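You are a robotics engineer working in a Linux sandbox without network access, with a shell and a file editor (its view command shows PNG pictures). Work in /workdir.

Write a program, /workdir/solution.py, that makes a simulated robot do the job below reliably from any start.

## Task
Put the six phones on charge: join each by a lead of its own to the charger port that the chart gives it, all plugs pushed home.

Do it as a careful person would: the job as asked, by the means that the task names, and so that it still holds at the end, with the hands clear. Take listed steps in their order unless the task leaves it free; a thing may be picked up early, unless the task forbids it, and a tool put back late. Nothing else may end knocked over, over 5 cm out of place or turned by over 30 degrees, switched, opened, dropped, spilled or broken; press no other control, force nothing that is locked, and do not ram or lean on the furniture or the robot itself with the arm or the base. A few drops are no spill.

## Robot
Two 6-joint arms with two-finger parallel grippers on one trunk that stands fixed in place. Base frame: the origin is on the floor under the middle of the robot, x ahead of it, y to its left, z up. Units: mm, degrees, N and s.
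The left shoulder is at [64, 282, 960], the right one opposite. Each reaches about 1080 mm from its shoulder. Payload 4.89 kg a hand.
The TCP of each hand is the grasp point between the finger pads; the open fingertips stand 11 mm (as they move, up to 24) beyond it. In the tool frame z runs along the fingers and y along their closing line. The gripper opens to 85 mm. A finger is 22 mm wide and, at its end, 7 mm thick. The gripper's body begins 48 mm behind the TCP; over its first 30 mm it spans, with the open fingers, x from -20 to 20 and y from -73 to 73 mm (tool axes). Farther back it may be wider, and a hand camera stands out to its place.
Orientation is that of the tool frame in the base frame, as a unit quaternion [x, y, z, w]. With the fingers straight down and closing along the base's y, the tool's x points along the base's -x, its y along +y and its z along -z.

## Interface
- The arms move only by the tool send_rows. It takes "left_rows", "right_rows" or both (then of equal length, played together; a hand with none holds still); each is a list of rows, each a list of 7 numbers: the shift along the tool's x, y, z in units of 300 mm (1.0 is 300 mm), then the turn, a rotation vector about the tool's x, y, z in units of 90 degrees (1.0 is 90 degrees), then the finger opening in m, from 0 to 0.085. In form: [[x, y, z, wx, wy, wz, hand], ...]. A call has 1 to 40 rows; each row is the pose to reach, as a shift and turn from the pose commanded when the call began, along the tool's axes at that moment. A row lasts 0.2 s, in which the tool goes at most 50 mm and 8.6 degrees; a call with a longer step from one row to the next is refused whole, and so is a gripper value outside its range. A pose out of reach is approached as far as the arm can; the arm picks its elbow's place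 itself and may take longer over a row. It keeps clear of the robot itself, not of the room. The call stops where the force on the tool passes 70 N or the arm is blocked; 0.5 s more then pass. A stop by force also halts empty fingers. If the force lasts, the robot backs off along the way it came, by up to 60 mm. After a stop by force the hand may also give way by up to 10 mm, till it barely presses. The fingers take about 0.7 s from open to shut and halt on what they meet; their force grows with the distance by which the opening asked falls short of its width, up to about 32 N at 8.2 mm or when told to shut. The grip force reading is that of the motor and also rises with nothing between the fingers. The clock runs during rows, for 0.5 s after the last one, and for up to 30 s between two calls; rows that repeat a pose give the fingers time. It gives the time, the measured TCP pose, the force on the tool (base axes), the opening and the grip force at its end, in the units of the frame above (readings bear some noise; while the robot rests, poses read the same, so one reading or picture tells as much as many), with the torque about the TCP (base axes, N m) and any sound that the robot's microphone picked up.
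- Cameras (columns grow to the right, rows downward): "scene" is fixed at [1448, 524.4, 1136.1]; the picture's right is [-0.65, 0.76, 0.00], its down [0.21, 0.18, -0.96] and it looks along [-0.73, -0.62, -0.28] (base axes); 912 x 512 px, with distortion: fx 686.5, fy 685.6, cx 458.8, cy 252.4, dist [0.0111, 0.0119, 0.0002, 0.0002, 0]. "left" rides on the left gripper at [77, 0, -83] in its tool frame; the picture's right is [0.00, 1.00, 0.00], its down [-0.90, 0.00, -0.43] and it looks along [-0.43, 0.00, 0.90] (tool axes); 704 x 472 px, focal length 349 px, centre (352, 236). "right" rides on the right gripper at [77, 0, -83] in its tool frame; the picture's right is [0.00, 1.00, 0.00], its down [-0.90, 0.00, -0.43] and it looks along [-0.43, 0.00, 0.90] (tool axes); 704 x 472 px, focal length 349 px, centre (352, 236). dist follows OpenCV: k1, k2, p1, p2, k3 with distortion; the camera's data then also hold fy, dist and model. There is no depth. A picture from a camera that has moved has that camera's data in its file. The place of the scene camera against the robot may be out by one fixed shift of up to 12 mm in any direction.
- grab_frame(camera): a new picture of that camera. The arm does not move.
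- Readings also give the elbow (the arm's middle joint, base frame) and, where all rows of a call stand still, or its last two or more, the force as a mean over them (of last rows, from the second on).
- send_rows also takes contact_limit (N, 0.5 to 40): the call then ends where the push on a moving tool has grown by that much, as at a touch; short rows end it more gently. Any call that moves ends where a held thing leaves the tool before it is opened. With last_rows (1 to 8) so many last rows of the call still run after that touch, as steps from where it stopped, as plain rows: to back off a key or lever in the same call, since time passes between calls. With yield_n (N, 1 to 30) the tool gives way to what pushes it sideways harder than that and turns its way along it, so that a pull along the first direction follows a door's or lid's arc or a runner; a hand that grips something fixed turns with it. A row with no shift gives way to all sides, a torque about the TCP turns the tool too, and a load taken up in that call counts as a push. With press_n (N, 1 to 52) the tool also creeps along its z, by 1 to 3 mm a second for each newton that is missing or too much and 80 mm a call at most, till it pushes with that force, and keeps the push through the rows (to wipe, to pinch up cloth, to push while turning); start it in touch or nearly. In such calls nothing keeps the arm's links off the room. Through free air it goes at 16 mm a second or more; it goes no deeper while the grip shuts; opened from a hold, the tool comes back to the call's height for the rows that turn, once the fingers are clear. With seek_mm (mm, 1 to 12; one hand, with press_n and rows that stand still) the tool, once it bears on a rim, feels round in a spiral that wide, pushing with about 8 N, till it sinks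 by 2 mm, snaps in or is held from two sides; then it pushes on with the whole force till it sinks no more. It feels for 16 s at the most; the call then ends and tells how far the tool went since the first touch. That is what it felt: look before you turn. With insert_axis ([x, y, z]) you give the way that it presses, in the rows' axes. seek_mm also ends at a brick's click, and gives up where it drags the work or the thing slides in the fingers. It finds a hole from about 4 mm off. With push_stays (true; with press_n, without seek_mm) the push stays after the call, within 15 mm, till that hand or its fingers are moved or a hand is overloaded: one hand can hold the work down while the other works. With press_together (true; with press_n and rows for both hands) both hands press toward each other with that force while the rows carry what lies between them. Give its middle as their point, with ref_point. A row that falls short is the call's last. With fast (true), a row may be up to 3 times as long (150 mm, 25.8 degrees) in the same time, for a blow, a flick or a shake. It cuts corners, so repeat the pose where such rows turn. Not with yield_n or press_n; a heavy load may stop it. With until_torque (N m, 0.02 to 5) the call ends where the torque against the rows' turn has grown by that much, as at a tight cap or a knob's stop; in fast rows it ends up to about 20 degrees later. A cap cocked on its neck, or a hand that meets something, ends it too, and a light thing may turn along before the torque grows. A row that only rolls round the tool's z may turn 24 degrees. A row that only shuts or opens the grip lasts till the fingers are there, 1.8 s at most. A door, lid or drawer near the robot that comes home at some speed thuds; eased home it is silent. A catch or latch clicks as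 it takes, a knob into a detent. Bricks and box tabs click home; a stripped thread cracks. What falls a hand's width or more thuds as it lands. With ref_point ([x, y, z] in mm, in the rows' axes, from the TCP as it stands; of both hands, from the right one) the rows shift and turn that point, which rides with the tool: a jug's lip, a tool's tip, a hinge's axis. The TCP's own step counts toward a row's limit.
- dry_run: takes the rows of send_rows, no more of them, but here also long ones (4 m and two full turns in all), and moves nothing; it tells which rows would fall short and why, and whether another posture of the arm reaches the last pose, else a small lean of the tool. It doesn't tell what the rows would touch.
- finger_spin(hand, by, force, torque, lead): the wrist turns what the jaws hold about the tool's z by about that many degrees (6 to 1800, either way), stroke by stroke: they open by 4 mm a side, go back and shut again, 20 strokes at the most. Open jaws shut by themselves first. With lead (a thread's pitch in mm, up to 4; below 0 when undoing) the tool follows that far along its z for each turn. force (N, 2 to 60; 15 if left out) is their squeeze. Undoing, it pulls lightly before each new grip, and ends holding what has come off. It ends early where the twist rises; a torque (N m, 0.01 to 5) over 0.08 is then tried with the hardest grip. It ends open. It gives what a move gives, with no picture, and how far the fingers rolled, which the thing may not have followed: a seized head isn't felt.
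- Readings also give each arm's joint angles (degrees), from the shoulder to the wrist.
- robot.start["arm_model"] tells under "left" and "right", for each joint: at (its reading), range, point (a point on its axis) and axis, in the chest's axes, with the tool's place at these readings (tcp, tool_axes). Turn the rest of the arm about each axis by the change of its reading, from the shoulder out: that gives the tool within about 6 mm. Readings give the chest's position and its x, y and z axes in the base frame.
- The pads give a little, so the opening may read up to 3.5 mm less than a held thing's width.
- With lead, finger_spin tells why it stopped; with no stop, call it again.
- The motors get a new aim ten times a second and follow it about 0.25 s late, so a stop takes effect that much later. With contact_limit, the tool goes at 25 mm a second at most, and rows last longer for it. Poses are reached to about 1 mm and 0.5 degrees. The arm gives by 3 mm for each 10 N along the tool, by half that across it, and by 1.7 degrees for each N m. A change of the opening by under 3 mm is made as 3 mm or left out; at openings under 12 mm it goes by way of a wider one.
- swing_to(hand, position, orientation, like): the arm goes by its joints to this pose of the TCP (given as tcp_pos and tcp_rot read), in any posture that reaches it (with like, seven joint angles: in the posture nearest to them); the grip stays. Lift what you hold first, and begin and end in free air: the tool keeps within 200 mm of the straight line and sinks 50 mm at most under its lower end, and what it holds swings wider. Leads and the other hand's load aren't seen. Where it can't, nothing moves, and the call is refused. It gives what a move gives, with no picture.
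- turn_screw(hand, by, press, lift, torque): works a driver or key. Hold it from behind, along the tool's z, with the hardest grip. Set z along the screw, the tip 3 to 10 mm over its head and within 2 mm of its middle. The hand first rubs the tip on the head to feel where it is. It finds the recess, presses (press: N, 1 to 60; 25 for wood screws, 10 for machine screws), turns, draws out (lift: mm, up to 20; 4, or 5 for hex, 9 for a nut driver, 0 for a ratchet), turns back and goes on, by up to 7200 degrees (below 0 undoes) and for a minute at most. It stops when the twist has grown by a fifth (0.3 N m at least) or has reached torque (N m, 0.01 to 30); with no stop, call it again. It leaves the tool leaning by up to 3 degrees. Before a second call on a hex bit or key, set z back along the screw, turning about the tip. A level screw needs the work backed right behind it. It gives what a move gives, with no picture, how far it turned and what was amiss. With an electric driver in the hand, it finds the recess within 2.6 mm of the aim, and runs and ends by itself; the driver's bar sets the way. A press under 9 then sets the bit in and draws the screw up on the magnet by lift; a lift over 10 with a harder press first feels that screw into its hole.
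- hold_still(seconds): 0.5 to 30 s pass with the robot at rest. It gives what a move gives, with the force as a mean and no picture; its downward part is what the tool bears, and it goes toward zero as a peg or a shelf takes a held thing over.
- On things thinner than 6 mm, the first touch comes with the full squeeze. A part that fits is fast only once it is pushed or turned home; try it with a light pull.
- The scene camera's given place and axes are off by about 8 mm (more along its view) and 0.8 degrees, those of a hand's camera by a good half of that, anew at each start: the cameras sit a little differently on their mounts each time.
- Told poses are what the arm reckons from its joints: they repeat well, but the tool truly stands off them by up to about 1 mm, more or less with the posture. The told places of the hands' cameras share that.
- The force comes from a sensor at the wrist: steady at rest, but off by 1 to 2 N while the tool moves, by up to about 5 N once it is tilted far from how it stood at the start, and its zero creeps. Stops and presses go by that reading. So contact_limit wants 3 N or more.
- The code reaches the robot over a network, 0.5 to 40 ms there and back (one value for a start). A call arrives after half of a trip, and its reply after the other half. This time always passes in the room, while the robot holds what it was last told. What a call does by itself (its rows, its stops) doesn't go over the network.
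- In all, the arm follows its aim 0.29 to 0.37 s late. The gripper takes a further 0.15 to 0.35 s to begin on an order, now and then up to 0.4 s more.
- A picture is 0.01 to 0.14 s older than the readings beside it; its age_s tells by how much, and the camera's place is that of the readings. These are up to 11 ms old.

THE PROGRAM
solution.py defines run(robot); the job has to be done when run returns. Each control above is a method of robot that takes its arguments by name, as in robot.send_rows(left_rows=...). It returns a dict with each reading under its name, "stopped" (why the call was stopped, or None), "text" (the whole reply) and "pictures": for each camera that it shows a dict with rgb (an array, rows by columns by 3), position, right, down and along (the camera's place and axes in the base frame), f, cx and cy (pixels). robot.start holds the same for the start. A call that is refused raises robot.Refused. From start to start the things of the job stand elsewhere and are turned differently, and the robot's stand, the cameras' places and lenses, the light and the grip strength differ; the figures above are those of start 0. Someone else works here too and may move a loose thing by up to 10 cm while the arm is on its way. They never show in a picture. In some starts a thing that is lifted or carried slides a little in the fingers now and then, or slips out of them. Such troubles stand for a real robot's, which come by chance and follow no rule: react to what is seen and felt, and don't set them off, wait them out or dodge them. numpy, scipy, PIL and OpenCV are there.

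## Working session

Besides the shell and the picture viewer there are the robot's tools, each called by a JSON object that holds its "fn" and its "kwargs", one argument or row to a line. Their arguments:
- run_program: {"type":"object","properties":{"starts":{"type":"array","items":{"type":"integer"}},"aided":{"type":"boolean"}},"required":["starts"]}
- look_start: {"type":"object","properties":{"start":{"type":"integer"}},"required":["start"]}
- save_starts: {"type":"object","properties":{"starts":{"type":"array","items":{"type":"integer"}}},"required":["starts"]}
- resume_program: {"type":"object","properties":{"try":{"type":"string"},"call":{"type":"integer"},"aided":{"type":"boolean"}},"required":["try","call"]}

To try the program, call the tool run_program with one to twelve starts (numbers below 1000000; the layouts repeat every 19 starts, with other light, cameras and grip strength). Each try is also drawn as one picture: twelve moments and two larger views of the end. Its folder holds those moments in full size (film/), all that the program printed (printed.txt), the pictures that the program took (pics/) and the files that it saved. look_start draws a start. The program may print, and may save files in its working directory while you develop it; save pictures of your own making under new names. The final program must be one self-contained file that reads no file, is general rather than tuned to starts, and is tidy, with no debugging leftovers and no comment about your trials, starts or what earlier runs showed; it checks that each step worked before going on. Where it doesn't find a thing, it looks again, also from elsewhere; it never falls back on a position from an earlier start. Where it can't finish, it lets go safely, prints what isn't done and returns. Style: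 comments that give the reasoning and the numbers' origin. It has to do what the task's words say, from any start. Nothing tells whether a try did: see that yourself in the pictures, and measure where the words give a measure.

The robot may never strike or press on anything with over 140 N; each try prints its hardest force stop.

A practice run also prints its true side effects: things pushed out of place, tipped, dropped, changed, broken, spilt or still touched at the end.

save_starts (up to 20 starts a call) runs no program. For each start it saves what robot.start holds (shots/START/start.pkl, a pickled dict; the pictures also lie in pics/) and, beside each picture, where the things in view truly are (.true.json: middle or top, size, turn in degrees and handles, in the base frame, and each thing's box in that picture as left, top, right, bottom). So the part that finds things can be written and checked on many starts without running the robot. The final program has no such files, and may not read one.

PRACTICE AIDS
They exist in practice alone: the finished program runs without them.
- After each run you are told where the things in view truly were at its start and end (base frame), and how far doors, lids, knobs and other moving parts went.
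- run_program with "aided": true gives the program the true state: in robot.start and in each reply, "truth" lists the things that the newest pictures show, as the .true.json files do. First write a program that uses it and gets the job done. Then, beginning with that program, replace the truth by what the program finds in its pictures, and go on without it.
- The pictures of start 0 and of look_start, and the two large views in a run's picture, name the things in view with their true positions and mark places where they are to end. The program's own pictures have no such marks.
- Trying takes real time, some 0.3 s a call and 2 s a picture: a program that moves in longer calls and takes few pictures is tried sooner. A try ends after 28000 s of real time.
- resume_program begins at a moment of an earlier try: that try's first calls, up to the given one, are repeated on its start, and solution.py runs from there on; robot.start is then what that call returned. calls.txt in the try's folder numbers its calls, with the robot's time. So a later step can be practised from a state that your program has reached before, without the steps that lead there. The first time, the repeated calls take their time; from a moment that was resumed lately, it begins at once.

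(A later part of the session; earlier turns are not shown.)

```bash
cd /workdir; cat src/35_chart.py src/40_plugs.py
```

```text
# ---------------------------------------------------------------------------------- the chart

class Chart:
    """The board behind the rack, as the plane that most of the features there lie in."""

    SWATCH, ROW_PITCHES = (66.0, 28.0), (36.0, 48.0)  # its fields as measured, some 42 mm apart

    def __init__(self, features, station):
        across, ahead, height = station.local(features).T
        behind = -ahead - CHARGER_AHEAD - PHONE_LENGTH
        points = features[(abs(across) < 400) & (behind > 15) & (behind < 400) & (height > PHONE_TOP)]
        if len(points) < 15:
            raise Trouble('no chart is seen behind the rack')
        trios = points[np.random.default_rng(0).integers(len(points), size=(400, 3))]
        normals = np.cross(trios[:, 1] - trios[:, 0], trios[:, 2] - trios[:, 0])
        normals /= np.linalg.norm(normals, axis=1, keepdims=True) + 1e-9
        fitting = abs(((points - trios[:, :1]) * normals[:, None]).sum(2)) < 3.0
        facing = abs(normals @ station.ahead) > 0.7
        points = points[fitting[np.argmax(fitting.sum(1) * facing)]]
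        self.middle = points.mean(0)
        normal = np.linalg.svd(points - self.middle, full_matrices=False)[2][2]
        self.normal = normal * np.sign(normal @ station.ahead)
        self.across = np.cross(self.normal, UP) / np.linalg.norm(np.cross(self.normal, UP))
        self.down = np.cross(self.normal, self.across)
        self.near_edge = points[:, 0].min() - 30.0  # the margin of the paper has no features
        log('chart', len(points), self.middle, self.normal * 100, points.min(0), points.max(0))  #D

    def clears(self, elbow, wrist):
        """Whether a forearm keeps off the board.  Its tube is some 45 mm thick about its axis, and
        the housing of the wrist's first joint stands out by 70 mm."""
        share = np.clip((self.near_edge - elbow[0]) / (wrist[0] - elbow[0]), 0, 1)
        return ((wrist - self.middle) @ self.normal > 82
                and (elbow + share * (wrist - elbow) - self.middle) @ self.normal > 62)

    def read(self, view, phones):
        """For each row from the top the phone whose colour it shows, and the paper's colour.

        `phones` holds the phones' colours.  None is returned unless this picture shows six even
        fields, one under the other, of which each is clearly like one of the phones.
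        """
        step = 2.0
        span = np.arange(-300, 300, step)
        places = grid(self.middle, self.across, self.down, span, span)
        rgb = view.sample(places)
        seen = view.sample(places, view.clear_of_open_fingers()) > 250
        near = rgb[seen & (np.linalg.norm(places - self.middle, axis=2) < 80)]
        if len(near) < 200:
            return None
        paper = np.median(near[near.min(1) > np.median(near.min(1))], 0)
        hue = (tints(rgb) - tints(paper))[..., 1:]
        coloured = (np.clip(np.linalg.norm(hue, axis=2) / 0.3, 0, 1) * seen).astype(np.float32)
        width, height = (int(length / step) for length in self.SWATCH)
        columns = []
        for pitch in np.arange(*self.ROW_PITCHES):
            tops = 3 + (np.arange(6) * pitch / step).round().astype(int)
            comb = np.zeros((tops[-1] + height + 3, width + 8), np.float32)
            for top in tops:
                comb[top:top + height, 4:-4] = 1
            comb = np.where(comb > 0, 1 / comb.sum(), -1 / (comb == 0).sum()).astype(np.float32)
            scores = cv2.matchTemplate(coloured, comb, cv2.TM_CCORR)
            peaks = np.argwhere((scores == cv2.dilate(scores, np.ones((15, 15)))) & (scores > 0.3))
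            columns += [(scores[row, column], [
                np.s_[row + top + 3:row + top + height - 3, column + 9:column + width - 1]
                for top in tops]) for row, column in peaks]
        phone_hues = (tints(phones) - tints(paper))[:, 1:]
        bright = rgb.max(2)
        for _, boxes in sorted(columns, key=lambda column: -column[0]):
            if all(seen[box].mean() > 0.9 and bright[box].std() < 0.15 * bright[box].mean()
                   for box in boxes):
                hues = np.array([np.median(hue[box], (0, 1)) for box in boxes])
                unlike = np.linalg.norm(hues[:, None] - phone_hues[None], axis=2)
                order = unlike.argmin(1)
                log('chart rows', _, (boxes[5][0].start - boxes[0][0].start) * 0.4, order, unlike[range(6), order] * 10, np.sort(unlike, 1)[:, 1] * 10, paper)  #D
                if len(set(order)) == 6:
                    return order, paper
        return None


def phone_colours(view, station):
    """The colours of the phones' backs, from the robot's side of the rack outward."""
    return np.array([np.median(view.sample(grid(
        station.at((slot - 2.5) * PHONE_PITCH, -CHARGER_AHEAD, PHONE_TOP), station.across,
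        -station.ahead, np.arange(-20, 21, 2), np.arange(15, 70, 2))), (0, 1)) for slot in range(6)])


def first_port_is_nearest(view, station):
    """Whether the numbers on the charger's top rise away from the robot.  Half way up, a 1 is
    only a stem, with less than half the ink of a 6."""
    inks = []
    for slot in (0, 5):
        label = view.sample(grid(station.at((slot - 2.5) * PORT_PITCH, 0, CHARGER_TOP), station.across,
                                 -station.ahead, np.arange(-16, 16, 0.5), np.arange(11, 20, 0.5)))
        inks.append((label.mean(2) < 0.6 * np.percentile(label.mean(2), 80)).mean())
    log('inks', np.array(inks) * 100)  #D
    return inks[0] < inks[1]

# ---------------------------------------------------------------------------------- the leads

class Kind:
    """The shape of a plug, measured in close pictures; the widths agree with the grip's reading."""

    def __init__(self, name, width, height, length, tip_width, tip_length):
        self.name, self.width, self.height, self.length = name, width, height, length
        self.tip_width, self.tip_length = tip_width, tip_length


WIDE, SMALL = Kind('wide', 16.0, 8.0, 24.0, 12.0, 9.0), Kind('small', 12.0, 7.0, 22.0, 8.3, 6.5)
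SLEEVE_LENGTH, SLEEVE_WIDTH, CABLE_WIDTH, CABLE_LENGTH = 10.0, 5.5, 3.6, 355.0


class Plug:
    """Where a plug lies.  `front` is the middle of its body's front face, where the metal tip
    begins; `heading` points from there back to its cable, and that end is raised by `tilt`."""

    def __init__(self, kind, front, heading, white, score, tilt=0.0):
        self.kind, self.front, self.heading, self.tilt = kind, front, heading % 360, tilt
        self.white, self.score = white, score
        self.measured = False  # whether its height and tilt are known for sure
        self.axis = np.cos(np.radians(tilt)) * direction(heading) + np.sin(np.radians(tilt)) * UP

    def at(self, back):
        return self.front + back * self.axis

    @property
    def middle(self):
        return self.at(self.kind.length / 2)

    @property
    def cable_end(self):
        return self.at(self.kind.length + SLEEVE_LENGTH)

    def spine(self):
        """Points along its axis from the tip to the sleeve's end, and its half width at each."""
        kind = self.kind
        backs = np.arange(-kind.tip_length, kind.length + SLEEVE_LENGTH + 1, 3.0)
        widths = np.select([backs < 0, backs < kind.length + 1], [kind.tip_width, kind.width],
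                           SLEEVE_WIDTH)
        return self.at(backs[:, None]), widths / 2

    def moved(self, shift, turn=0.0, tilt=0.0, kind=None):
        """The same plug shifted, turned about its middle and given this tilt."""
        plug = Plug(kind or self.kind, self.front, self.heading + turn, self.white, self.score, tilt)
        plug.front = self.middle + shift - plug.kind.length / 2 * plug.axis
        return plug
    def __repr__(self): return '%s%s(%.0f,%.0f,%.0f q%.2f%s)' % (self.kind.name[0], 'bw'[int(self.white)], *self.middle[:2], self.heading, self.score, ' z%.1f t%.1f' % (self.middle[2], self.tilt) if self.tilt or abs(self.middle[2] - 744) > 2 else '')  #D


@functools.lru_cache(2000)
def outline(kind, step, slant=(0.0, 0.0)):
    """A filter that answers 1 to this plug's outline, and the row of its body's front face.

    Rows run from the tip back along the cable.  The first layer weighs what has the plug's own
    colour, the second what has the other.  Seen from aside, a plug shows its flanks too and looks
    wider and longer by its height times `slant` (less a little for its rounded edges).
    """
    fine = 0.25
    across, back = np.meshgrid(np.arange(-16, 16 + fine, fine), np.arange(-16, 46 + fine, fine))
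    wider, longer = 0.4 * kind.height * np.array(slant)
    shape = ((abs(across) < kind.width / 2 + wider) & (back > -longer)
             & (back < kind.length + longer))
    shape |= ((abs(across) < kind.tip_width / 2 + wider / 2) & (back > -kind.tip_length - longer / 2)
              & (back < 1))
    shape |= (abs(across) < SLEEVE_WIDTH / 2) & (back > 1) & (back < kind.length + SLEEVE_LENGTH)
    shape |= (abs(across) < CABLE_WIDTH / 2) & (back > 1)
    inward = cv2.distanceTransform(shape.astype(np.uint8), cv2.DIST_L2, 3) * fine
    outward = cv2.distanceTransform((~shape).astype(np.uint8), cv2.DIST_L2, 3) * fine
    # The outline tells most, so the body's core counts for less; the cable soon bends away.
    fade = np.clip((kind.length + 19 - back) / 9, 0, 1)
    inside = shape * np.where(inward < 2.5, 1.0, 0.5) * fade
    outside = (~shape & (outward < 3.0)) * fade
    own = inside / inside.sum() - outside / outside.sum()
    # The other colour may lie over the plug or beside it, and the metal tip may show either.
    other = own * np.where(shape, np.where(back < 0, 1.0, 0.6), 0.3)
    every = int(round(step / fine))
    weights = cv2.blur(np.dstack([own, other]).astype(np.float32), (every | 1, every | 1))
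    return weights[::every, ::every] * every ** 2, int(round(16 / step))


def distinct(plugs):
    """The surest of these sightings, without those that overlap a surer one."""
    kept = []
    for plug in sorted(plugs, key=lambda plug: -plug.score):
        spine = np.array([plug.at(back) for back in (0, 11, 22)])
        if plug.score > 0.35 and all(np.linalg.norm(spine - other.at(back), axis=1).min() > 9
                                     for other in kept for back in (-4, 4, 12, 20, 28)):
            kept.append(plug)
    return kept


class Tabletop:
    """What one picture shows of the table in front of the station, as maps at 0.5 mm a cell."""

    STEP = 0.5

    def __init__(self, view, station):
        self.view, self.eye, self.station = view, view.pos, station
        self.height = station.table + 4.0  # half way up a plug
        self.origin = station.at(-330, -30, 4.0)
        places = grid(self.origin, station.across, station.ahead, np.arange(0, 720, self.STEP),
                      np.arange(0, 350, self.STEP))
        rgb = view.sample(places)
        self.seen = ((view.sample(places, view.clear_of_open_fingers()) > 250)
                     & ~station.hides(view.pos, places[::4, ::4]).repeat(4, 0).repeat(4, 1))
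        # White, black and metal all lack the wood's yellow, so the share of it that is missing
        # in a cell tells how much of the cell is covered, however blurred the picture is.
        yellow = rgb[..., 0] - rgb[..., 2] * station.cast
        bright = rgb.mean(2) + 1
        tint = tints(rgb[::4, ::4])
        wood = wood_tint(tint[self.seen[::4, ::4]])
        bare = (np.hypot(*np.moveaxis(tint[..., 1:] - wood[1:], -1, 0)) < 0.12) & self.seen[::4, ::4]
        bare = cv2.erode(bare.astype(np.uint8), np.ones((3, 3), np.uint8)).astype(np.float32)

        def of_bare_wood(values):
            """The values as the wood close by has them, in whatever shade lies there."""
            blurred = [cv2.GaussianBlur(layer, (0, 0), 3) + 0.01 * cv2.GaussianBlur(layer, (0, 0), 15)
                       for layer in (values[::4, ::4] * bare, bare)]
            usual = np.median(values[::4, ::4][bare > 0]) if bare.any() else 1.0
            return cv2.resize((blurred[0] + 1e-5 * usual) / (blurred[1] + 1e-5), values.shape[::-1])

        self.cover = np.clip(1.25 * (0.9 - yellow / np.maximum(of_bare_wood(yellow), 3)), 0, 1)
        self.cover[~self.seen] = 0.4
        # In log brightness, black plugs lie 0.55 or more under the wood's and white ones above it.
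        whiteness = np.clip((np.log(bright / of_bare_wood(bright)) + 0.35) / 0.45, 0, 1)
        whiteness[~self.seen] = 0.5
        self.colours = self.cover[..., None] * np.dstack([1 - whiteness, whiteness])
        # The table's top is the hull of the wood; the dark floor beyond it is no plug.
        self.on_table = np.zeros(self.seen.shape, np.uint8)
        solid = cv2.findNonZero(cv2.erode(bare, np.ones((3, 3), np.uint8)).astype(np.uint8))
        if solid is not None:
            cv2.fillConvexPoly(self.on_table, cv2.convexHull(solid) * 4, 1)
            self.on_table = cv2.dilate(self.on_table, np.ones((17, 17), np.uint8))

    def cells(self, points):
        offset = np.asarray(points) - self.origin
        return np.stack([offset @ self.station.across, offset @ self.station.ahead], -1) / self.STEP

    def read(self, layer, points):
        """A map's values at a grid of places."""
        return cv2.remap(layer.astype(np.float32, copy=False), self.cells(points).astype(np.float32),
                         None, cv2.INTER_LINEAR, borderMode=cv2.BORDER_REPLICATE)

    def as_seen(self, points):
        """Where things that are not on the table appear in the maps."""
        sight = points - self.eye
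        return self.eye + sight * (self.height - self.eye[2]) / sight[..., 2:]

    def without(self, plugs):
        """The map of colours without these plugs; a cable of the other colour on them stays."""
        layers = [self.colours[..., white] * self.seen for white in (0, 1)]
        for plug in plugs:
            side = direction(plug.heading - 90)
            for point, girth in zip(*plug.spine()):
                corners = [point + across * (girth + 1.5) * side + along * 3 * plug.axis + up * girth / 2 * UP
                           for across, along, up in itertools.product((-1, 1), repeat=3)]
                cells = cv2.convexHull(self.cells(self.as_seen(np.array(corners))).round().astype(np.int32))
                metal = (point - plug.front) @ plug.axis < 0
                for layer in layers if metal else [layers[int(plug.white)]]:
                    cv2.fillConvexPoly(layer, cells, 0)
        return np.dstack(layers)

    def fit(self, rough, turns):
        """The best fit within 7 mm and these turns of a roughly known plug, at its height."""
        kind, sight, fits = rough.kind, rough.middle - self.eye, []
        weights, front_row = outline(kind, self.STEP, tuple(
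            round(abs(sight @ direction(rough.heading + turn) / sight[2]), 1) for turn in (-90, 0)))
        weights = weights[..., ::-1].copy() if rough.white else weights
        columns = (np.arange(weights.shape[1] + 28) - weights.shape[1] // 2 - 14) * self.STEP
        rows = (np.arange(weights.shape[0] + 28) - front_row - 14) * self.STEP
        for turn in turns:
            trial = rough.moved(0, turn, rough.tilt)
            places = grid(trial.front, direction(trial.heading - 90), trial.axis, columns, rows)
            scores = cv2.matchTemplate(self.read(self.colours, self.as_seen(places)), weights,
                                       cv2.TM_CCORR)
            _, score, _, (column, row) = cv2.minMaxLoc(scores)
            fits.append((score, *places[row + front_row, column + weights.shape[1] // 2], turn))
        # The mean over the fits that are nearly as good as the best is finer than their steps.
        fits = np.array(fits)
        score = fits[:, 0].max()
        *front, turn = np.average(fits[:, 1:], 0, np.maximum(fits[:, 0] - score + 0.015, 0))
        plug = Plug(kind, np.array(front), rough.heading + turn, rough.white, score, rough.tilt)
        body = grid(plug.front, direction(plug.heading - 90), plug.axis, np.arange(-5, 6), np.arange(kind.length))
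        black, white = self.read(self.colours, self.as_seen(body)).mean((0, 1))
        plug.score -= 0.3 * ((white > black) != plug.white)
        return plug

    def plug_near(self, rough, kinds):
        rough = max((self.fit(rough.moved(0, 0, rough.tilt, kind), range(-12, 13, 6))
                     for kind in kinds), key=lambda plug: plug.score)
        return self.fit(rough, range(-5, 6))

    def plugs(self):
        """All that looks like a loose plug, the surest first."""
        colours = cv2.resize(self.colours, None, fx=0.5, fy=0.5, interpolation=cv2.INTER_AREA)
        weights, front_row = outline(Kind('either', 14.5, 7.5, 23.0, 10.0, 8.0), 1.0)
        middle = np.array([weights.shape[1] // 2, front_row + 11.5])
        headings, answers = np.arange(0, 360, 15), []
        for heading in headings:
            turn = cv2.getRotationMatrix2D(middle, float(self.station.heading - heading), 1.0)
            turn[:, 2] += 36 - middle
            answers.append(cv2.filter2D(colours, -1, cv2.warpAffine(weights[..., 0], turn, (73, 73))))
        found = []
        for white in (0, 1):
            mixed = [answer[..., white] + 0.4 * answer[..., 1 - white] for answer in answers]
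            best, which = np.max(mixed, 0), np.argmax(mixed, 0)
            best[~(self.seen & (self.on_table > 0))[::2, ::2]] = 0
            peaks = np.argwhere((best == cv2.dilate(best, np.ones((9, 9), np.uint8))) & (best > 0.25))
            for row, column in sorted(peaks, key=lambda peak: -best[tuple(peak)])[:20]:
                middle = self.origin + column * self.station.across + row * self.station.ahead
                if all(np.linalg.norm(middle - plug.middle) > 11 or plug.score < 0.6 for plug in found):
                    rough = Plug(WIDE, middle, headings[which[row, column]], bool(white), 0.0)
                    rough.front = middle - WIDE.length / 2 * rough.axis
                    found += [self.plug_near(rough.moved(0, flip), (WIDE, SMALL)) for flip in (0, 180)]
        return distinct(found)

    def links(self, start, heading, white, plugs):
        """For each plug, how well a cable of this colour is seen to run to it from `start`.

        Many paths are grown at once, 4 mm a step, and those are kept that stay on such a cable
        and bend least.  The answer is near 1 for an unbroken cable and 0 where no path arrives.
        """
        cable = cv2.GaussianBlur(0.4 * self.cover + 0.6 * self.colours[..., int(white)], (0, 0), 1.2)
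        cable[~self.seen | (self.on_table == 0)] = 0.55  # a cable may or may not be there
        turns = np.array([0, -5, 5, -11, 11, -19, 19, -28, 28])  # at most a radius of 8 mm
        ends = np.array([plug.cable_end for plug in plugs]).reshape(-1, 3)
        arrivals = np.array([plug.heading + 180 for plug in plugs])
        places = start + np.array([-2, 0, 2])[:, None] * direction(heading - 90)
        headings, bends, costs = np.full(3, float(heading)), np.zeros(3), np.zeros(3)
        best = np.zeros(len(plugs))
        for count in range(1, int(1.25 * CABLE_LENGTH / 4)):
            costs = (costs[:, None] + (turns / 45) ** 2 + ((turns - bends[:, None]) / 30) ** 2).ravel()
            bends, headings = np.tile(turns, len(bends)), (headings[:, None] + turns).ravel()
            angles = np.radians(headings)
            places = places.repeat(len(turns), 0) + 4 * np.column_stack(
                [np.cos(angles), np.sin(angles), 0 * angles])
            costs += 1 - self.read(cable, places[None])[0]
            order = np.argsort(costs)
            states = np.column_stack([places[order, :2] / 2, headings[order] / 10]).round()
            kept = order[np.sort(np.unique(states @ [1e6, 1e3, 1], return_index=True)[1])[:600]]
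            places, headings, bends, costs = places[kept], headings[kept], bends[kept], costs[kept]
            if count > 0.8 * CABLE_LENGTH / 4:
                there = ((np.linalg.norm(places[:, None, :2] - ends[:, :2], axis=2) < 5)
                         & (abs(wrapped(headings[:, None] - arrivals)) < 35))
                best = np.maximum(best, (there * (1 - costs[:, None] / count)).max(0))
        return best


class Overlay(Tabletop):
    """What pictures from several sides have in common, as if seen from far above.

    Cables and plugs in the air appear at another place in each picture, and so drop out, while a
    plug that lies on the table under them stays whole.
    """

    def __init__(self, tops):
        vars(self).update(vars(tops[0]))
        seen = np.array([top.seen for top in tops])
        self.eye, self.seen = self.origin + 1e6 * UP, seen.any(0)
        self.cover = np.where(seen == self.seen, [top.cover for top in tops], 1).min(0)
        # The colour is that which most of the pictures show there.
        colours = sum(top.colours * top.seen[..., None] for top in tops) + np.float32(1e-6)
        self.colours = colours * (self.cover / colours.sum(2))[..., None]
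        self.on_table = np.max([top.on_table for top in tops], 0)


def in_space(rough, top, slanted):
    """A plug's true height and tilt, from its fits to a picture from above and one from aside.

    To each eye, the plug's axis lies in one plane with its fit; the two planes cross in it.
    """
    plug, other = (tabletop.plug_near(rough, [rough.kind]) for tabletop in (top, slanted))
    eye, other_eye = top.eye, slanted.eye
    normal, other_normal = np.cross(plug.front - eye, plug.axis), np.cross(other.front - other_eye, other.axis)
    axis = np.cross(normal, other_normal)
    axis *= np.sign(axis @ plug.axis) / np.linalg.norm(axis)
    sight = plug.front - eye
    front = eye + sight * ((other_eye - eye) @ other_normal) / (sight @ other_normal)
    score = (plug.score + other.score) / 2
    return Plug(plug.kind, front, np.degrees(np.arctan2(axis[1], axis[0])), rough.white, score,
                np.clip(np.degrees(np.arcsin(axis[2])), -50, 50))


def locate(rough, eye, top, slanted):
    """Measure a plug that was seen from `eye` in two close pictures.

    It may hang on a cable, and so be anywhere along that line of sight; low is likelier.
    """
    table, found = top.station.table, []
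    for height in range(4, 60, 9):
        along = (eye - rough.middle) * (table + height - rough.middle[2]) / (eye - rough.middle)[2]
        found.append(in_space(rough.moved(along), top, slanted))
        if found[-1].score > 0.62 and abs(found[-1].middle[2] - table - height) < 7:
            break
    plug = in_space(max(found, key=lambda plug: plug.score - abs(plug.middle[2] - table) / 500), top, slanted)
    # Against plugs known to lie flat, the method reads 2 degrees of tilt too little and 1.5 mm of
    # height too much, and scatters by as much again.  Within that, a plug lies flat on the table.
    tilt = plug.tilt + 2 if abs(plug.tilt + 2) > 4 else 0.0
    resting = plug.kind.height / 2 + plug.kind.length / 2 * np.sin(np.radians(abs(tilt)))
    free = plug.middle[2] - table - resting
    return plug.moved(-(free if free < 5 else 1.5) * UP, 0, tilt)
```

```bash
cd /workdir; cat src/50_survey.py; sed -n 1,300p src/60_skills.py
```

```text
# --------------------------------------------------------------------------------- the survey

class Hole:
    """A port or a phone's socket: the middle of its opening, and the kind of plug that it takes."""

    def __init__(self, name, kind, place):
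        self.name, self.kind, self.place = name, kind, place
        self.partner = None  # the hole that the chart joins it to
        self.end = None  # the end of a lead that sits in it
        self.misses = 0  # how often a plug has not gone in since the hole was measured


class Surveyor:
    """Looks at the workplace with the right hand's camera, and keeps what it has measured."""

    def __init__(self, robot):
        self.robot, self.hand = robot, Hand(robot, 'right')
        self.mount = np.zeros(6)
        self.station = self.chart = None
        self.holes = []

    def look_from(self, pos, heading, pitch=0.0, roll=0.0):
        # The rows at rest let the fingers open and the arm stand still before the picture.
        dwell = 1 if self.hand.opening > 80 else 3
        self.hand.move(leg(pos, self.hand.leaned(pos, heading, pitch, roll), 85, dwell=dwell))
        return self.picture()

    def picture(self):
        reply = self.robot.grab_frame(camera='right')
        self.truth = reply.get('truth') or []  #D
        log('  picture', self.robot.n)  #D
        return View(reply['pictures']['right'], self.mount)

    def look_around(self, stands):
        """Pictures from stands given as across, ahead, height, turn, pitch and roll."""
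        return [self.look_from(self.station.at(*stand[:3]), self.station.heading + stand[3], *stand[4:])
                for stand in stands]

    def find_station(self):
        """Find the rack from above, 350 mm over the table, and return that picture."""
        # The left hand makes room.  The right one turns close to the trunk, away from the board.
        Hand(self.robot, 'left').move(leg([520, 460, 1100]))
        self.hand.move(leg([min(self.hand.pos[0], 540), self.hand.pos[1], 1100]),
                       leg([560, -130, 1100], hand_frame(135)))
        for x, y in ((780, -130), (760, -30), (700, 100)):
            view = self.look_from(np.array([x, y, 1090.0]), 90, -10)
            if self.place_station(view):
                return view
        raise Trouble('the rack with the phones is not to be seen')

    def place_station(self, view):
        rack = find_rack(view, USUAL_TABLE)
        if rack:
            middle, heading = rack
            self.station = Station(middle + CHARGER_AHEAD * direction(heading) - PHONE_TOP * UP, heading)
        return bool(rack)

    def measure_ports(self, views):
        """Set the station by the row of its six ports."""
        station = self.station
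        offsets = (np.arange(6) - 2.5) * PORT_PITCH
        guesses = [station.at(offset, 0, PORT_HEIGHT) for offset in offsets]
        found = [find_hole(good_views(views, guess, station.heading), guess, station.heading,
                           PORT_SIZE, (6, 7, 5)) for guess in guesses]
        log('ports', [(station.local(place), round(contrast, 2)) for place, contrast in found])  #D
        clear = np.array([contrast > 0.35 for _, contrast in found])
        if clear.sum() < 4:
            raise Trouble("the charger's ports are not clearly seen")
        places = np.array([place for place, _ in found])[clear]
        run, middle = np.polyfit(offsets[clear], places, 1)
        self.station = Station(middle - PORT_HEIGHT * UP, np.degrees(np.arctan2(run[1], run[0])) + 90)
        log('station', self.station.origin, self.station.heading)  #D

    def measure_socket(self, views, guess):
        """The phones lie loose, so each socket is sought by itself, at the shelf's height."""
        station = self.station
        place, contrast = find_hole(good_views(views, guess, station.heading), guess, station.heading,
                                    SOCKET_SIZE, (12, 6, 0))
        log('socket', station.local(place), round(contrast, 2))  #D
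        return place if contrast > 0.2 else None

    def measure_again(self, socket):
        """A phone may have been nudged since the survey."""
        across = self.station.local(socket.place)[0]
        views = self.look_around([(min(across, 115) + aside, -10, 135, 0, -35, 0) for aside in (-70, 0)])
        place = self.measure_socket(views, socket.place + AXIS_DROP * UP)
        if place is not None:
            socket.place[:2] = place[:2]

    def feel_height(self):
        """Touch the charger's top between two numbers: the hand's own reckoning of heights is up
        to 1 mm off, and the fingers have to stop just short of the table."""
        station, hand = self.station, self.hand
        top = station.at(0, -18, CHARGER_TOP + FINGER_LENGTH)
        hand.move(leg(top + 60 * UP, hand_frame(station.heading), 0, dwell=2), leg(top + 5 * UP, dwell=2))
        if hand.travel(leg(top - 5 * UP, step=1.5), contact_limit=4):
            raise Trouble("the charger's top is not where it was seen")
        log('felt', hand.pos[2] - top[2])  #D
        station.origin[2] += hand.pos[2] - top[2]
        hand.move(leg(top + 60 * UP))

    def read_chart(self, views, phones):
        """The phones' places in the rack in the order of the chart's rows."""
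        for stand in ((20, 0, 240, 0, -45, 0), (90, 0, 240, 0, -45, 0), (-60, 0, 240, 0, -45, 0), None):
            for view in views:
                reading = self.chart.read(view, phones)
                if reading:
                    order, paper = reading
                    self.station.cast = paper[0] / paper[2]
                    return order
            views = self.look_around([stand] if stand else [])
        raise Trouble('the chart cannot be read')

    def survey(self):
        """Measure the station's holes, and pair them as the chart says."""
        above = self.find_station()
        # The hand is turned about each of its axes for the calibration; the lower stands face
        # the openings, and two of the others the chart.
        views = [above] + self.look_around([
            (70, 0, 210, 45, 0, 15), (50, 0, 230, 5, -45, 0), (-70, 0, 230, 20, -45, 0),
            (-100, 20, 200, -40, 0, -15), (-120, -10, 122, 0, -35, 0), (0, -10, 122, 0, -35, 0),
            (115, -10, 125, 0, -35, 0)])
        features = calibrate(views, self.mount)
        self.place_station(above)
        self.measure_ports(views)
        station = self.station
        self.chart = Chart(features, station)
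        phones = phone_colours(above, station)
        sockets = []
        for slot in range(6):
            guess = station.at((slot - 2.5) * PHONE_PITCH, -CHARGER_AHEAD, SOCKET_HEIGHT)
            place = self.measure_socket(views, guess)
            sockets.append(Hole('phone %d in the rack' % (slot + 1), SMALL, guess if place is None else place))
        order = self.read_chart(views[2:4], phones)
        self.feel_height()
        for socket in sockets:
            socket.place[2] = station.table + SOCKET_HEIGHT - AXIS_DROP
        slots = range(6) if first_port_is_nearest(above, station) else range(5, -1, -1)
        ports = [Hole('port %d' % (row + 1), WIDE, station.at((slot - 2.5) * PORT_PITCH, 0, PORT_HEIGHT - AXIS_DROP))
                 for row, slot in enumerate(slots)]
        # The chart lists the ports from 1 to 6, top down.
        for port, slot in zip(ports, order):
            port.partner, sockets[slot].partner = sockets[slot], port
        self.holes = ports + sockets


# --------------------------------------------------------------------------- handling a plug

CARRY_HEIGHT = 92.0  # of the fingertips: over the phones and the cables that hang from them
GIVE = 0.42  # mm that the hand gives for each N along a plug, as read after pushes
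PLAIN = 900  # the oddness up to which a grasp is better than sliding the plug first
FOLLOWS = 0.92  # the share of a fingertip's way that a plug pressed under it goes along

# The gripper as boxes: half width, half depth less half the opening, and the span along the tool.
HULL = np.array([(11, 6, 5, 24.8), (11, 9, -13, 5), (14, 30, -48, -13), (20, 55, -78, -48),
                 (40, 35, -150, -78), (55, 45, -300, -150)])
FINGER_FRONT = np.array([-FINGER_WIDTH / 2, 0, FINGER_LENGTH])  # between the tips' front corners


class End:
    """One end of a lead, followed from picture to picture and into its hole."""

    def __init__(self, plug, eye):
        self.plug, self.eye = plug, eye  # as last seen, and from where
        self.kind, self.white = plug.kind, plug.white
        self.twin = None
        self.hole = self.goal = None  # the hole that it sits in, and the one that it is meant for
        self.failures = self.shifts = 0
        self.setbacks = 0  # failures since it was last in the fingers or set free
        self.fumbles = 0  # grasps that failed where it lies now
        self.hint = None  # a doubtful sighting, with its eye, that the next close look is to try
        self.searched = []  # where it was sought in vain since it was last in the fingers


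class Hold:
    """An end in the fingers.  `front` is the middle of its body's front face in the tool's axes;
    the plug is level when the hand has this pitch and roll, unless the hold is only `rough`."""

    def __init__(self, end, front, pitch, roll=0.0, rough=False):
        self.end, self.kind = end, end.kind
        self.front, self.pitch, self.roll, self.rough = front, pitch, roll, rough


class Grasp:
    """A way to take a plug by its flanks: with this turn, pitch and roll against the plug."""

    def __init__(self, plug, turn, pitch, roll, table, pitches):
        self.turn, self.pitch, self.roll = turn, pitch, roll
        kind, skew, heading = plug.kind, np.radians(abs(turn)), plug.heading + turn
        # Only a plug that lay flat, taken nearly square with a pitch that suits its hole, can go
        # straight there.  Any other is levelled first, and has to stand out of the fingers for it.
        self.rough = bool(plug.tilt or plug.middle[2] > table + 5 or pitch not in pitches or roll > 2)
        depth = kind.height / 2 - (1.2 if self.rough else 0.4)
        self.opening = kind.width * np.cos(skew) + 30 * np.sin(skew) + 8
        self.axes = hand_frame(heading, pitch + plug.tilt, roll)
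        # The fingers stay 3 mm short of the plug's front, and more where they will lean over it.
        lead = 3 + 18 * np.tan(np.radians(np.clip(pitch, 0, 15))) - kind.length / 2
        depth -= FINGER_WIDTH * np.sin(np.radians(max(-pitch, 0)))
        corner = plug.middle + hand_frame(heading, plug.tilt) @ [lead, 0, depth]
        lowest = min((self.axes @ [x * FINGER_WIDTH, y * (self.opening / 2 + FINGER_THICK), 0])[2]
                     for x in (0, 1) for y in (-1, 1))
        # Rolled, the lower finger is set right on the table, as it rises while the grip shuts.
        corner[2] = max(corner[2], table + 0.4 - 0.12 * roll - lowest)
        self.pos = corner - self.axes @ FINGER_FRONT
        # When rolled, the upper finger must still meet 5 mm of the flank, whose edges are round.
        raised = ((self.opening + kind.width) / 2 + FINGER_THICK) * np.sin(np.radians(roll))
        self.bites = raised < kind.height - 5


def plug_axis(pitch):
    """The way from a held plug's tip to its cable, in the tool's axes."""
    return hand_frame(0, pitch).T @ direction(0)


def touches(pos, axes, opening, end):
    """Whether the gripper at this pose would touch that end.  A sideways push of only 3 N levers
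    a plug out of its seat, so one in a hole is given 3 mm more room."""
    points, girths = end.plug.spine()
    x, y, z = ((points - pos) @ axes).T[..., None]
    width, depth, back, front = HULL.T
    room = 3.0 if end.hole else 0.0
    girths = girths[:, None] + room
    return ((abs(x) < width + 1 + room) & (abs(y) < depth + opening / 2 + girths)
            & (z > back) & (z < front + girths)).any()


def overlap(plug, other):
    """Whether two plugs overlap as seen from above."""
    (points, girths), (other_points, other_girths) = plug.spine(), other.spine()
    apart = np.linalg.norm(points[:, None, :2] - other_points[:, :2], axis=2)
    return (apart < girths[:, None] + other_girths).any()


class Handler(Surveyor):
    """The things that the hand can do with one plug."""

    def __init__(self, robot):
        super().__init__(robot)
        self.ends = []
        self.hold = None
        self.bias = 0.0  # by how much the holes were felt to lie across from their seen places
        self.dice = np.random.default_rng(0)

    def whim(self, end):
        """A random cost that grows with an end's failures, so that no try repeats the last one."""
        return min(end.failures, 4) * self.dice.random()

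    def across(self, point):
        return self.station.local(point)[0]

    def reaches(self, pos, axes):
        forearm = self.hand.forearm(pos, axes)
        return forearm is not None and self.chart.clears(*forearm)

    def fits(self, pos, axes, opening, ends=()):
        """Whether the arm reaches this pose, clear of the chart, the furniture and these ends."""
        if not self.reaches(pos, axes):
            return False
        hull = pos + np.array([[x * width, y * (depth + opening / 2), z]
                               for width, depth, back, front in HULL for x in (-1, 1)
                               for y in (-1, 0, 1) for z in np.linspace(back, front, 4)]) @ axes.T
        return not (self.station.holds(hull, 0.5).any()
                    or any(touches(pos, axes, opening, end) for end in ends))

    def seated(self):
        return [end for end in self.ends if end.hole]

    def loose(self):
        return [end for end in self.ends if not end.hole]

    def rise(self, **options):
        """Lift the hand to the carrying height, back along its fingers as far as they lean away
        from the robot; tell whether it got there."""
        hand, across = self.hand, self.station.across
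        lift = self.station.table + CARRY_HEIGHT + FINGER_LENGTH - hand.pos[2]
        lean = max(hand.axes[:, 2] @ across, 0) / max(-hand.axes[2, 2], 0.6)
        return lift <= 0 or hand.travel(leg(hand.pos + min(lift, 10) * UP, step=5),
                                        leg(hand.pos + lift * (UP - lean * across), step=30), **options)

    def above(self, pos, heading, pitch=0.0, roll=0.0):
        """The leg to the carrying height over a pose."""
        over = np.append(pos[:2], self.station.table + CARRY_HEIGHT + FINGER_LENGTH)
        return leg(over, self.hand.leaned(over, heading, pitch, roll), step=35, dwell=1)

    def look_at(self, end):
        """Measure a loose plug from 200 mm, from above and from 125 mm to its side, with the open
        fingers over all cables.  Return both pictures."""
        station, (rough, eye) = self.station, end.hint or (end.plug, end.eye)
        off_square = wrapped(2 * (rough.heading - station.heading)) / 2
        heading = station.heading + np.clip(off_square - np.clip(off_square, -30, 30), -30, 60)
        tops = []
        for aside in (125, 0):
            for roll in range(0, 50, 4):
                axes = hand_frame(heading, 0, roll)
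                pos = rough.middle + aside * direction(heading + 90) - (112 + 1.5 * roll) * axes[:, 2]
                if self.hand.forearm(pos, axes) is not None:
                    break
            tops.append(Tabletop(self.look_from(pos, heading, 0, roll), station))
        plug, best = locate(rough, eye, tops[1], tops[0]), tops[1]
        log('close', plug)  #D
        # A plug in the open scores 0.7, one among cables 0.55, and cables alone up to 0.45.
        if plug.score < 0.62:
            overlay = Overlay(tops)
            sink = rough.middle[2] - station.table - end.kind.height / 2
            lying = overlay.plug_near(rough.moved(-sink * UP), [end.kind])
            log('  lying', lying)  #D
            if lying.score > plug.score + 0.04:
                plug, best = lying, overlay
        for t in self.truth:  #D
            if 'plug' in t['name'] and np.linalg.norm(t['centre'] - plug.middle) < 15: log('   truth', t['name'], t['centre'] - plug.at((plug.kind.length - plug.kind.tip_length) / 2), (t['yaw'] - 90) % 360, 'tilt', 90 - t['tilt'])  #D
        end.hint = None
        other = best.plug_near(plug, [WIDE if plug.kind is SMALL else SMALL])
        log('  other %.2f' % other.score) if other.score > plug.score - 0.1 else 0  #D
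        if plug.score < max(0.48, other.score - 0.07):
            end.searched.append(rough.middle)
            raise Trouble('the %s plug is not where it was seen' % end.kind.name)
        plug.measured = best is tops[1] and plug.score > 0.6
        end.plug, end.eye = plug, tops[1].eye
        return tops

    def plan_grasp(self, plug, pitches, others, limit):
        """The plainest grasp that the arm can make among these other ends, or None.

        `pitches` are those that suit its hole, and `limit` is the greatest oddness allowed.  The
        pads square a plug that lies up to 20 degrees off their line.  Pitched backward, they only
        catch its rear corners.
        """
        def oddness(choice):
            pitch = choice[1]
            return np.square(choice) @ [1, 0.5, 6] + 200 * (pitch not in pitches) + PLAIN * (pitch < -5)

        if any(other.hole and overlap(plug, other.plug) for other in others):
            return None
        choices = itertools.product(range(-20, 21, 5), range(-25, 31, 5), range(0, 7, 2))
        for choice in sorted(choices, key=oddness):
            if oddness(choice) > limit:
                break
            grasp = Grasp(plug, *choice, self.station.table, pitches)
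            if grasp.bites and self.fits(grasp.pos, grasp.axes, grasp.opening, others):
                return grasp
        return None

    def way_in(self, end, over, axes, tops, grasp=None):
        """Where the fingers had best come down: by how much beside a plug, and how much behind it.

        From the side, the shut fingers push away a cable that hangs along and above the plug.  From
        behind or before it, the open fingers of a `grasp` push away one that lies across it.  But
        they must not land on a cable, nor sweep a low one over the plug, which would take it along.
        A place is taken to be filled if all the pictures show the same colour there.
        """
        station, plug = self.station, end.plug
        sideways, backward = direction(plug.heading - 90), direction(plug.heading)
        across, along = np.meshgrid(np.arange(-40, 41), np.arange(-48, 49))
        heights = np.arange(-plug.kind.height, 80, 2)
        places = np.array([grid(over + axes @ [0, 0, FINGER_LENGTH] + height * UP, sideways, backward,
                                across[0], along[:, 0]) for height in heights])
        filled = np.min([top.read(top.without(other.plug for other in self.loose()),
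                                  top.as_seen(np.concatenate(places))) for top in tops], 0)
        filled = filled.max(2).reshape(places.shape[:3])
        # Cables sink toward the table on their way from the phones, so the rest is likely a mirage.
        _, ahead, height = np.moveaxis(station.local(places), -1, 0)
        filled *= np.where(height < np.maximum(SOCKET_HEIGHT - 0.4 * ahead, 18), 1, 0.3)
        high, low = filled[heights > -2].max(0), filled[heights < 10].max(0)
        level = filled[abs(heights - 4) < 6].max(0)

        def crossed(layer, footprint):
            """About 1 if a cable runs through the footprint."""
            return min(layer[footprint].sum() / (20 * CABLE_WIDTH), 1.2)

        def risk(choice):
            aside, back = choice
            row = abs(along - back) < FINGER_WIDTH / 2 + 2
            risk = (crossed(high, row & (abs(across - aside) < 9)) + abs(aside) / 150 + abs(back) / 100
                    + 0.7 * crossed(level, row & (abs(across - aside / 2) < abs(aside) / 2 + 9))
                    + 0.2 * self.whim(end))
            if grasp:
                risk += crossed(low, row & (abs(abs(across) - grasp.opening / 2 - FINGER_THICK / 2) < 4))
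            return risk

        def possible(aside, back):
            others = [other for other in self.ends if other is not end]
            return (self.fits(over + aside * sideways + back * backward, axes, 0, self.seated())
                    and (not back or all(self.fits(grasp.pos + share * back * backward, axes, grasp.opening, others)
                                         for share in (0.5, 1))))

        choices = sorted(itertools.product(range(-30, 31, 6), range(-28, 36, 4) if grasp else [0]), key=risk)
        aside, back = next((choice for choice in choices if possible(*choice)), (0, 0))
        log('  way', aside, back, '%.2f of %.2f' % (risk((aside, back)), risk((0, 0))))  #D
        return aside * sideways, back * backward

    def come_over(self, end, over, axes, aside):
        """Bring the shut fingers down by so much `aside` of a plug, and then to just above it."""
        hand, entry = self.hand, over + aside
        hand.move(leg(entry - 85 * axes[:, 2] / -axes[2, 2], axes, 0, dwell=2),
                  leg(entry - 35 * axes[:, 2], step=30))
        # The force reading wanders while the hand moves, so one stop may be a false one.
        if not hand.travel(leg(entry, step=5, dwell=1), leg(over, step=5, dwell=1), contact_limit=5):
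            hand.travel(leg(np.append(hand.pos[:2], over[2]), step=3), leg(over, step=3, dwell=1), contact_limit=5)
        if np.linalg.norm(hand.pos - over) > 4:
            raise Trouble('the way to the %s plug is barred' % end.kind.name)

    def take(self, end, grasp, tops):
        """Pick up a loose plug."""
        hand, kind, plug = self.hand, end.kind, end.plug
        log('take', plug, grasp.turn, grasp.pitch, grasp.roll)  #D
        over = grasp.pos + (kind.height + 1.5) * UP
        aside, back = self.way_in(end, over, grasp.axes, tops, grasp)
        self.come_over(end, over + back, grasp.axes, aside)
        hand.grip(grasp.opening)
        if not hand.travel(leg(grasp.pos + back, step=2), contact_limit=4):
            # They stand on something; if that is a cable, they can pass over it and still bite.
            if hand.pos[2] - grasp.pos[2] > CABLE_WIDTH + 1:
                raise Trouble('something lies beside the %s plug' % kind.name)
            hand.travel(leg(hand.pos + 0.4 * (grasp.roll < 4) * UP))
        if back.any() and not hand.travel(leg(np.append(grasp.pos[:2], hand.aim[2]), step=4),
                                          leg(dwell=1), contact_limit=5):
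            raise Trouble('a cable holds the fingers off the %s plug' % kind.name)
        hand.grip(0)
        if hand.gap > kind.width + 2.2 and hand.pos[2] < grasp.pos[2] + 2:
            # A cable is caught along with the plug: take the plug above it.
            hand.grip(grasp.opening)
            hand.travel(leg(np.append(grasp.pos[:2], grasp.pos[2] + CABLE_WIDTH - grasp.rough)))
            hand.grip(0)
        if not -1.5 < hand.gap - kind.width < 2.2:
            if not plug.measured:
                end.searched.append(plug.middle)
            raise Trouble('the fingers closed to %.1f mm on the %s plug' % (hand.gap, kind.name))
        # The pads turn the plug about its middle until it lies square between them.
        front = hand.axes.T @ (plug.middle - hand.pos) * [1, 0, 1] - kind.length / 2 * plug_axis(grasp.pitch)
        log('hold', front, hand.gap)  #D
        self.hold = Hold(end, front, grasp.pitch, rough=grasp.rough or not plug.measured)
        end.fumbles, end.setbacks, end.searched = 0, 0, []
        if back @ plug.axis > 0:
            # The cable that was pushed forward lies on the tip, which is drawn out from under it.
            hand.travel(leg(hand.pos + back + 5 * plug.axis + 2 * UP, step=5), contact_limit=6)
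        if not self.rise(contact_limit=6):
            raise Trouble('the %s plug is caught under something, or has slipped' % kind.name)
        self.check_hold()

    def check_hold(self):
        kind, gap = self.hold.kind, self.hand.gap
        if abs(gap - (np.hypot(kind.width, kind.height) if self.hold.roll else kind.width)) > 2:
            raise Trouble('the fingers are %.1f mm apart with the %s plug' % (gap, kind.name))
```

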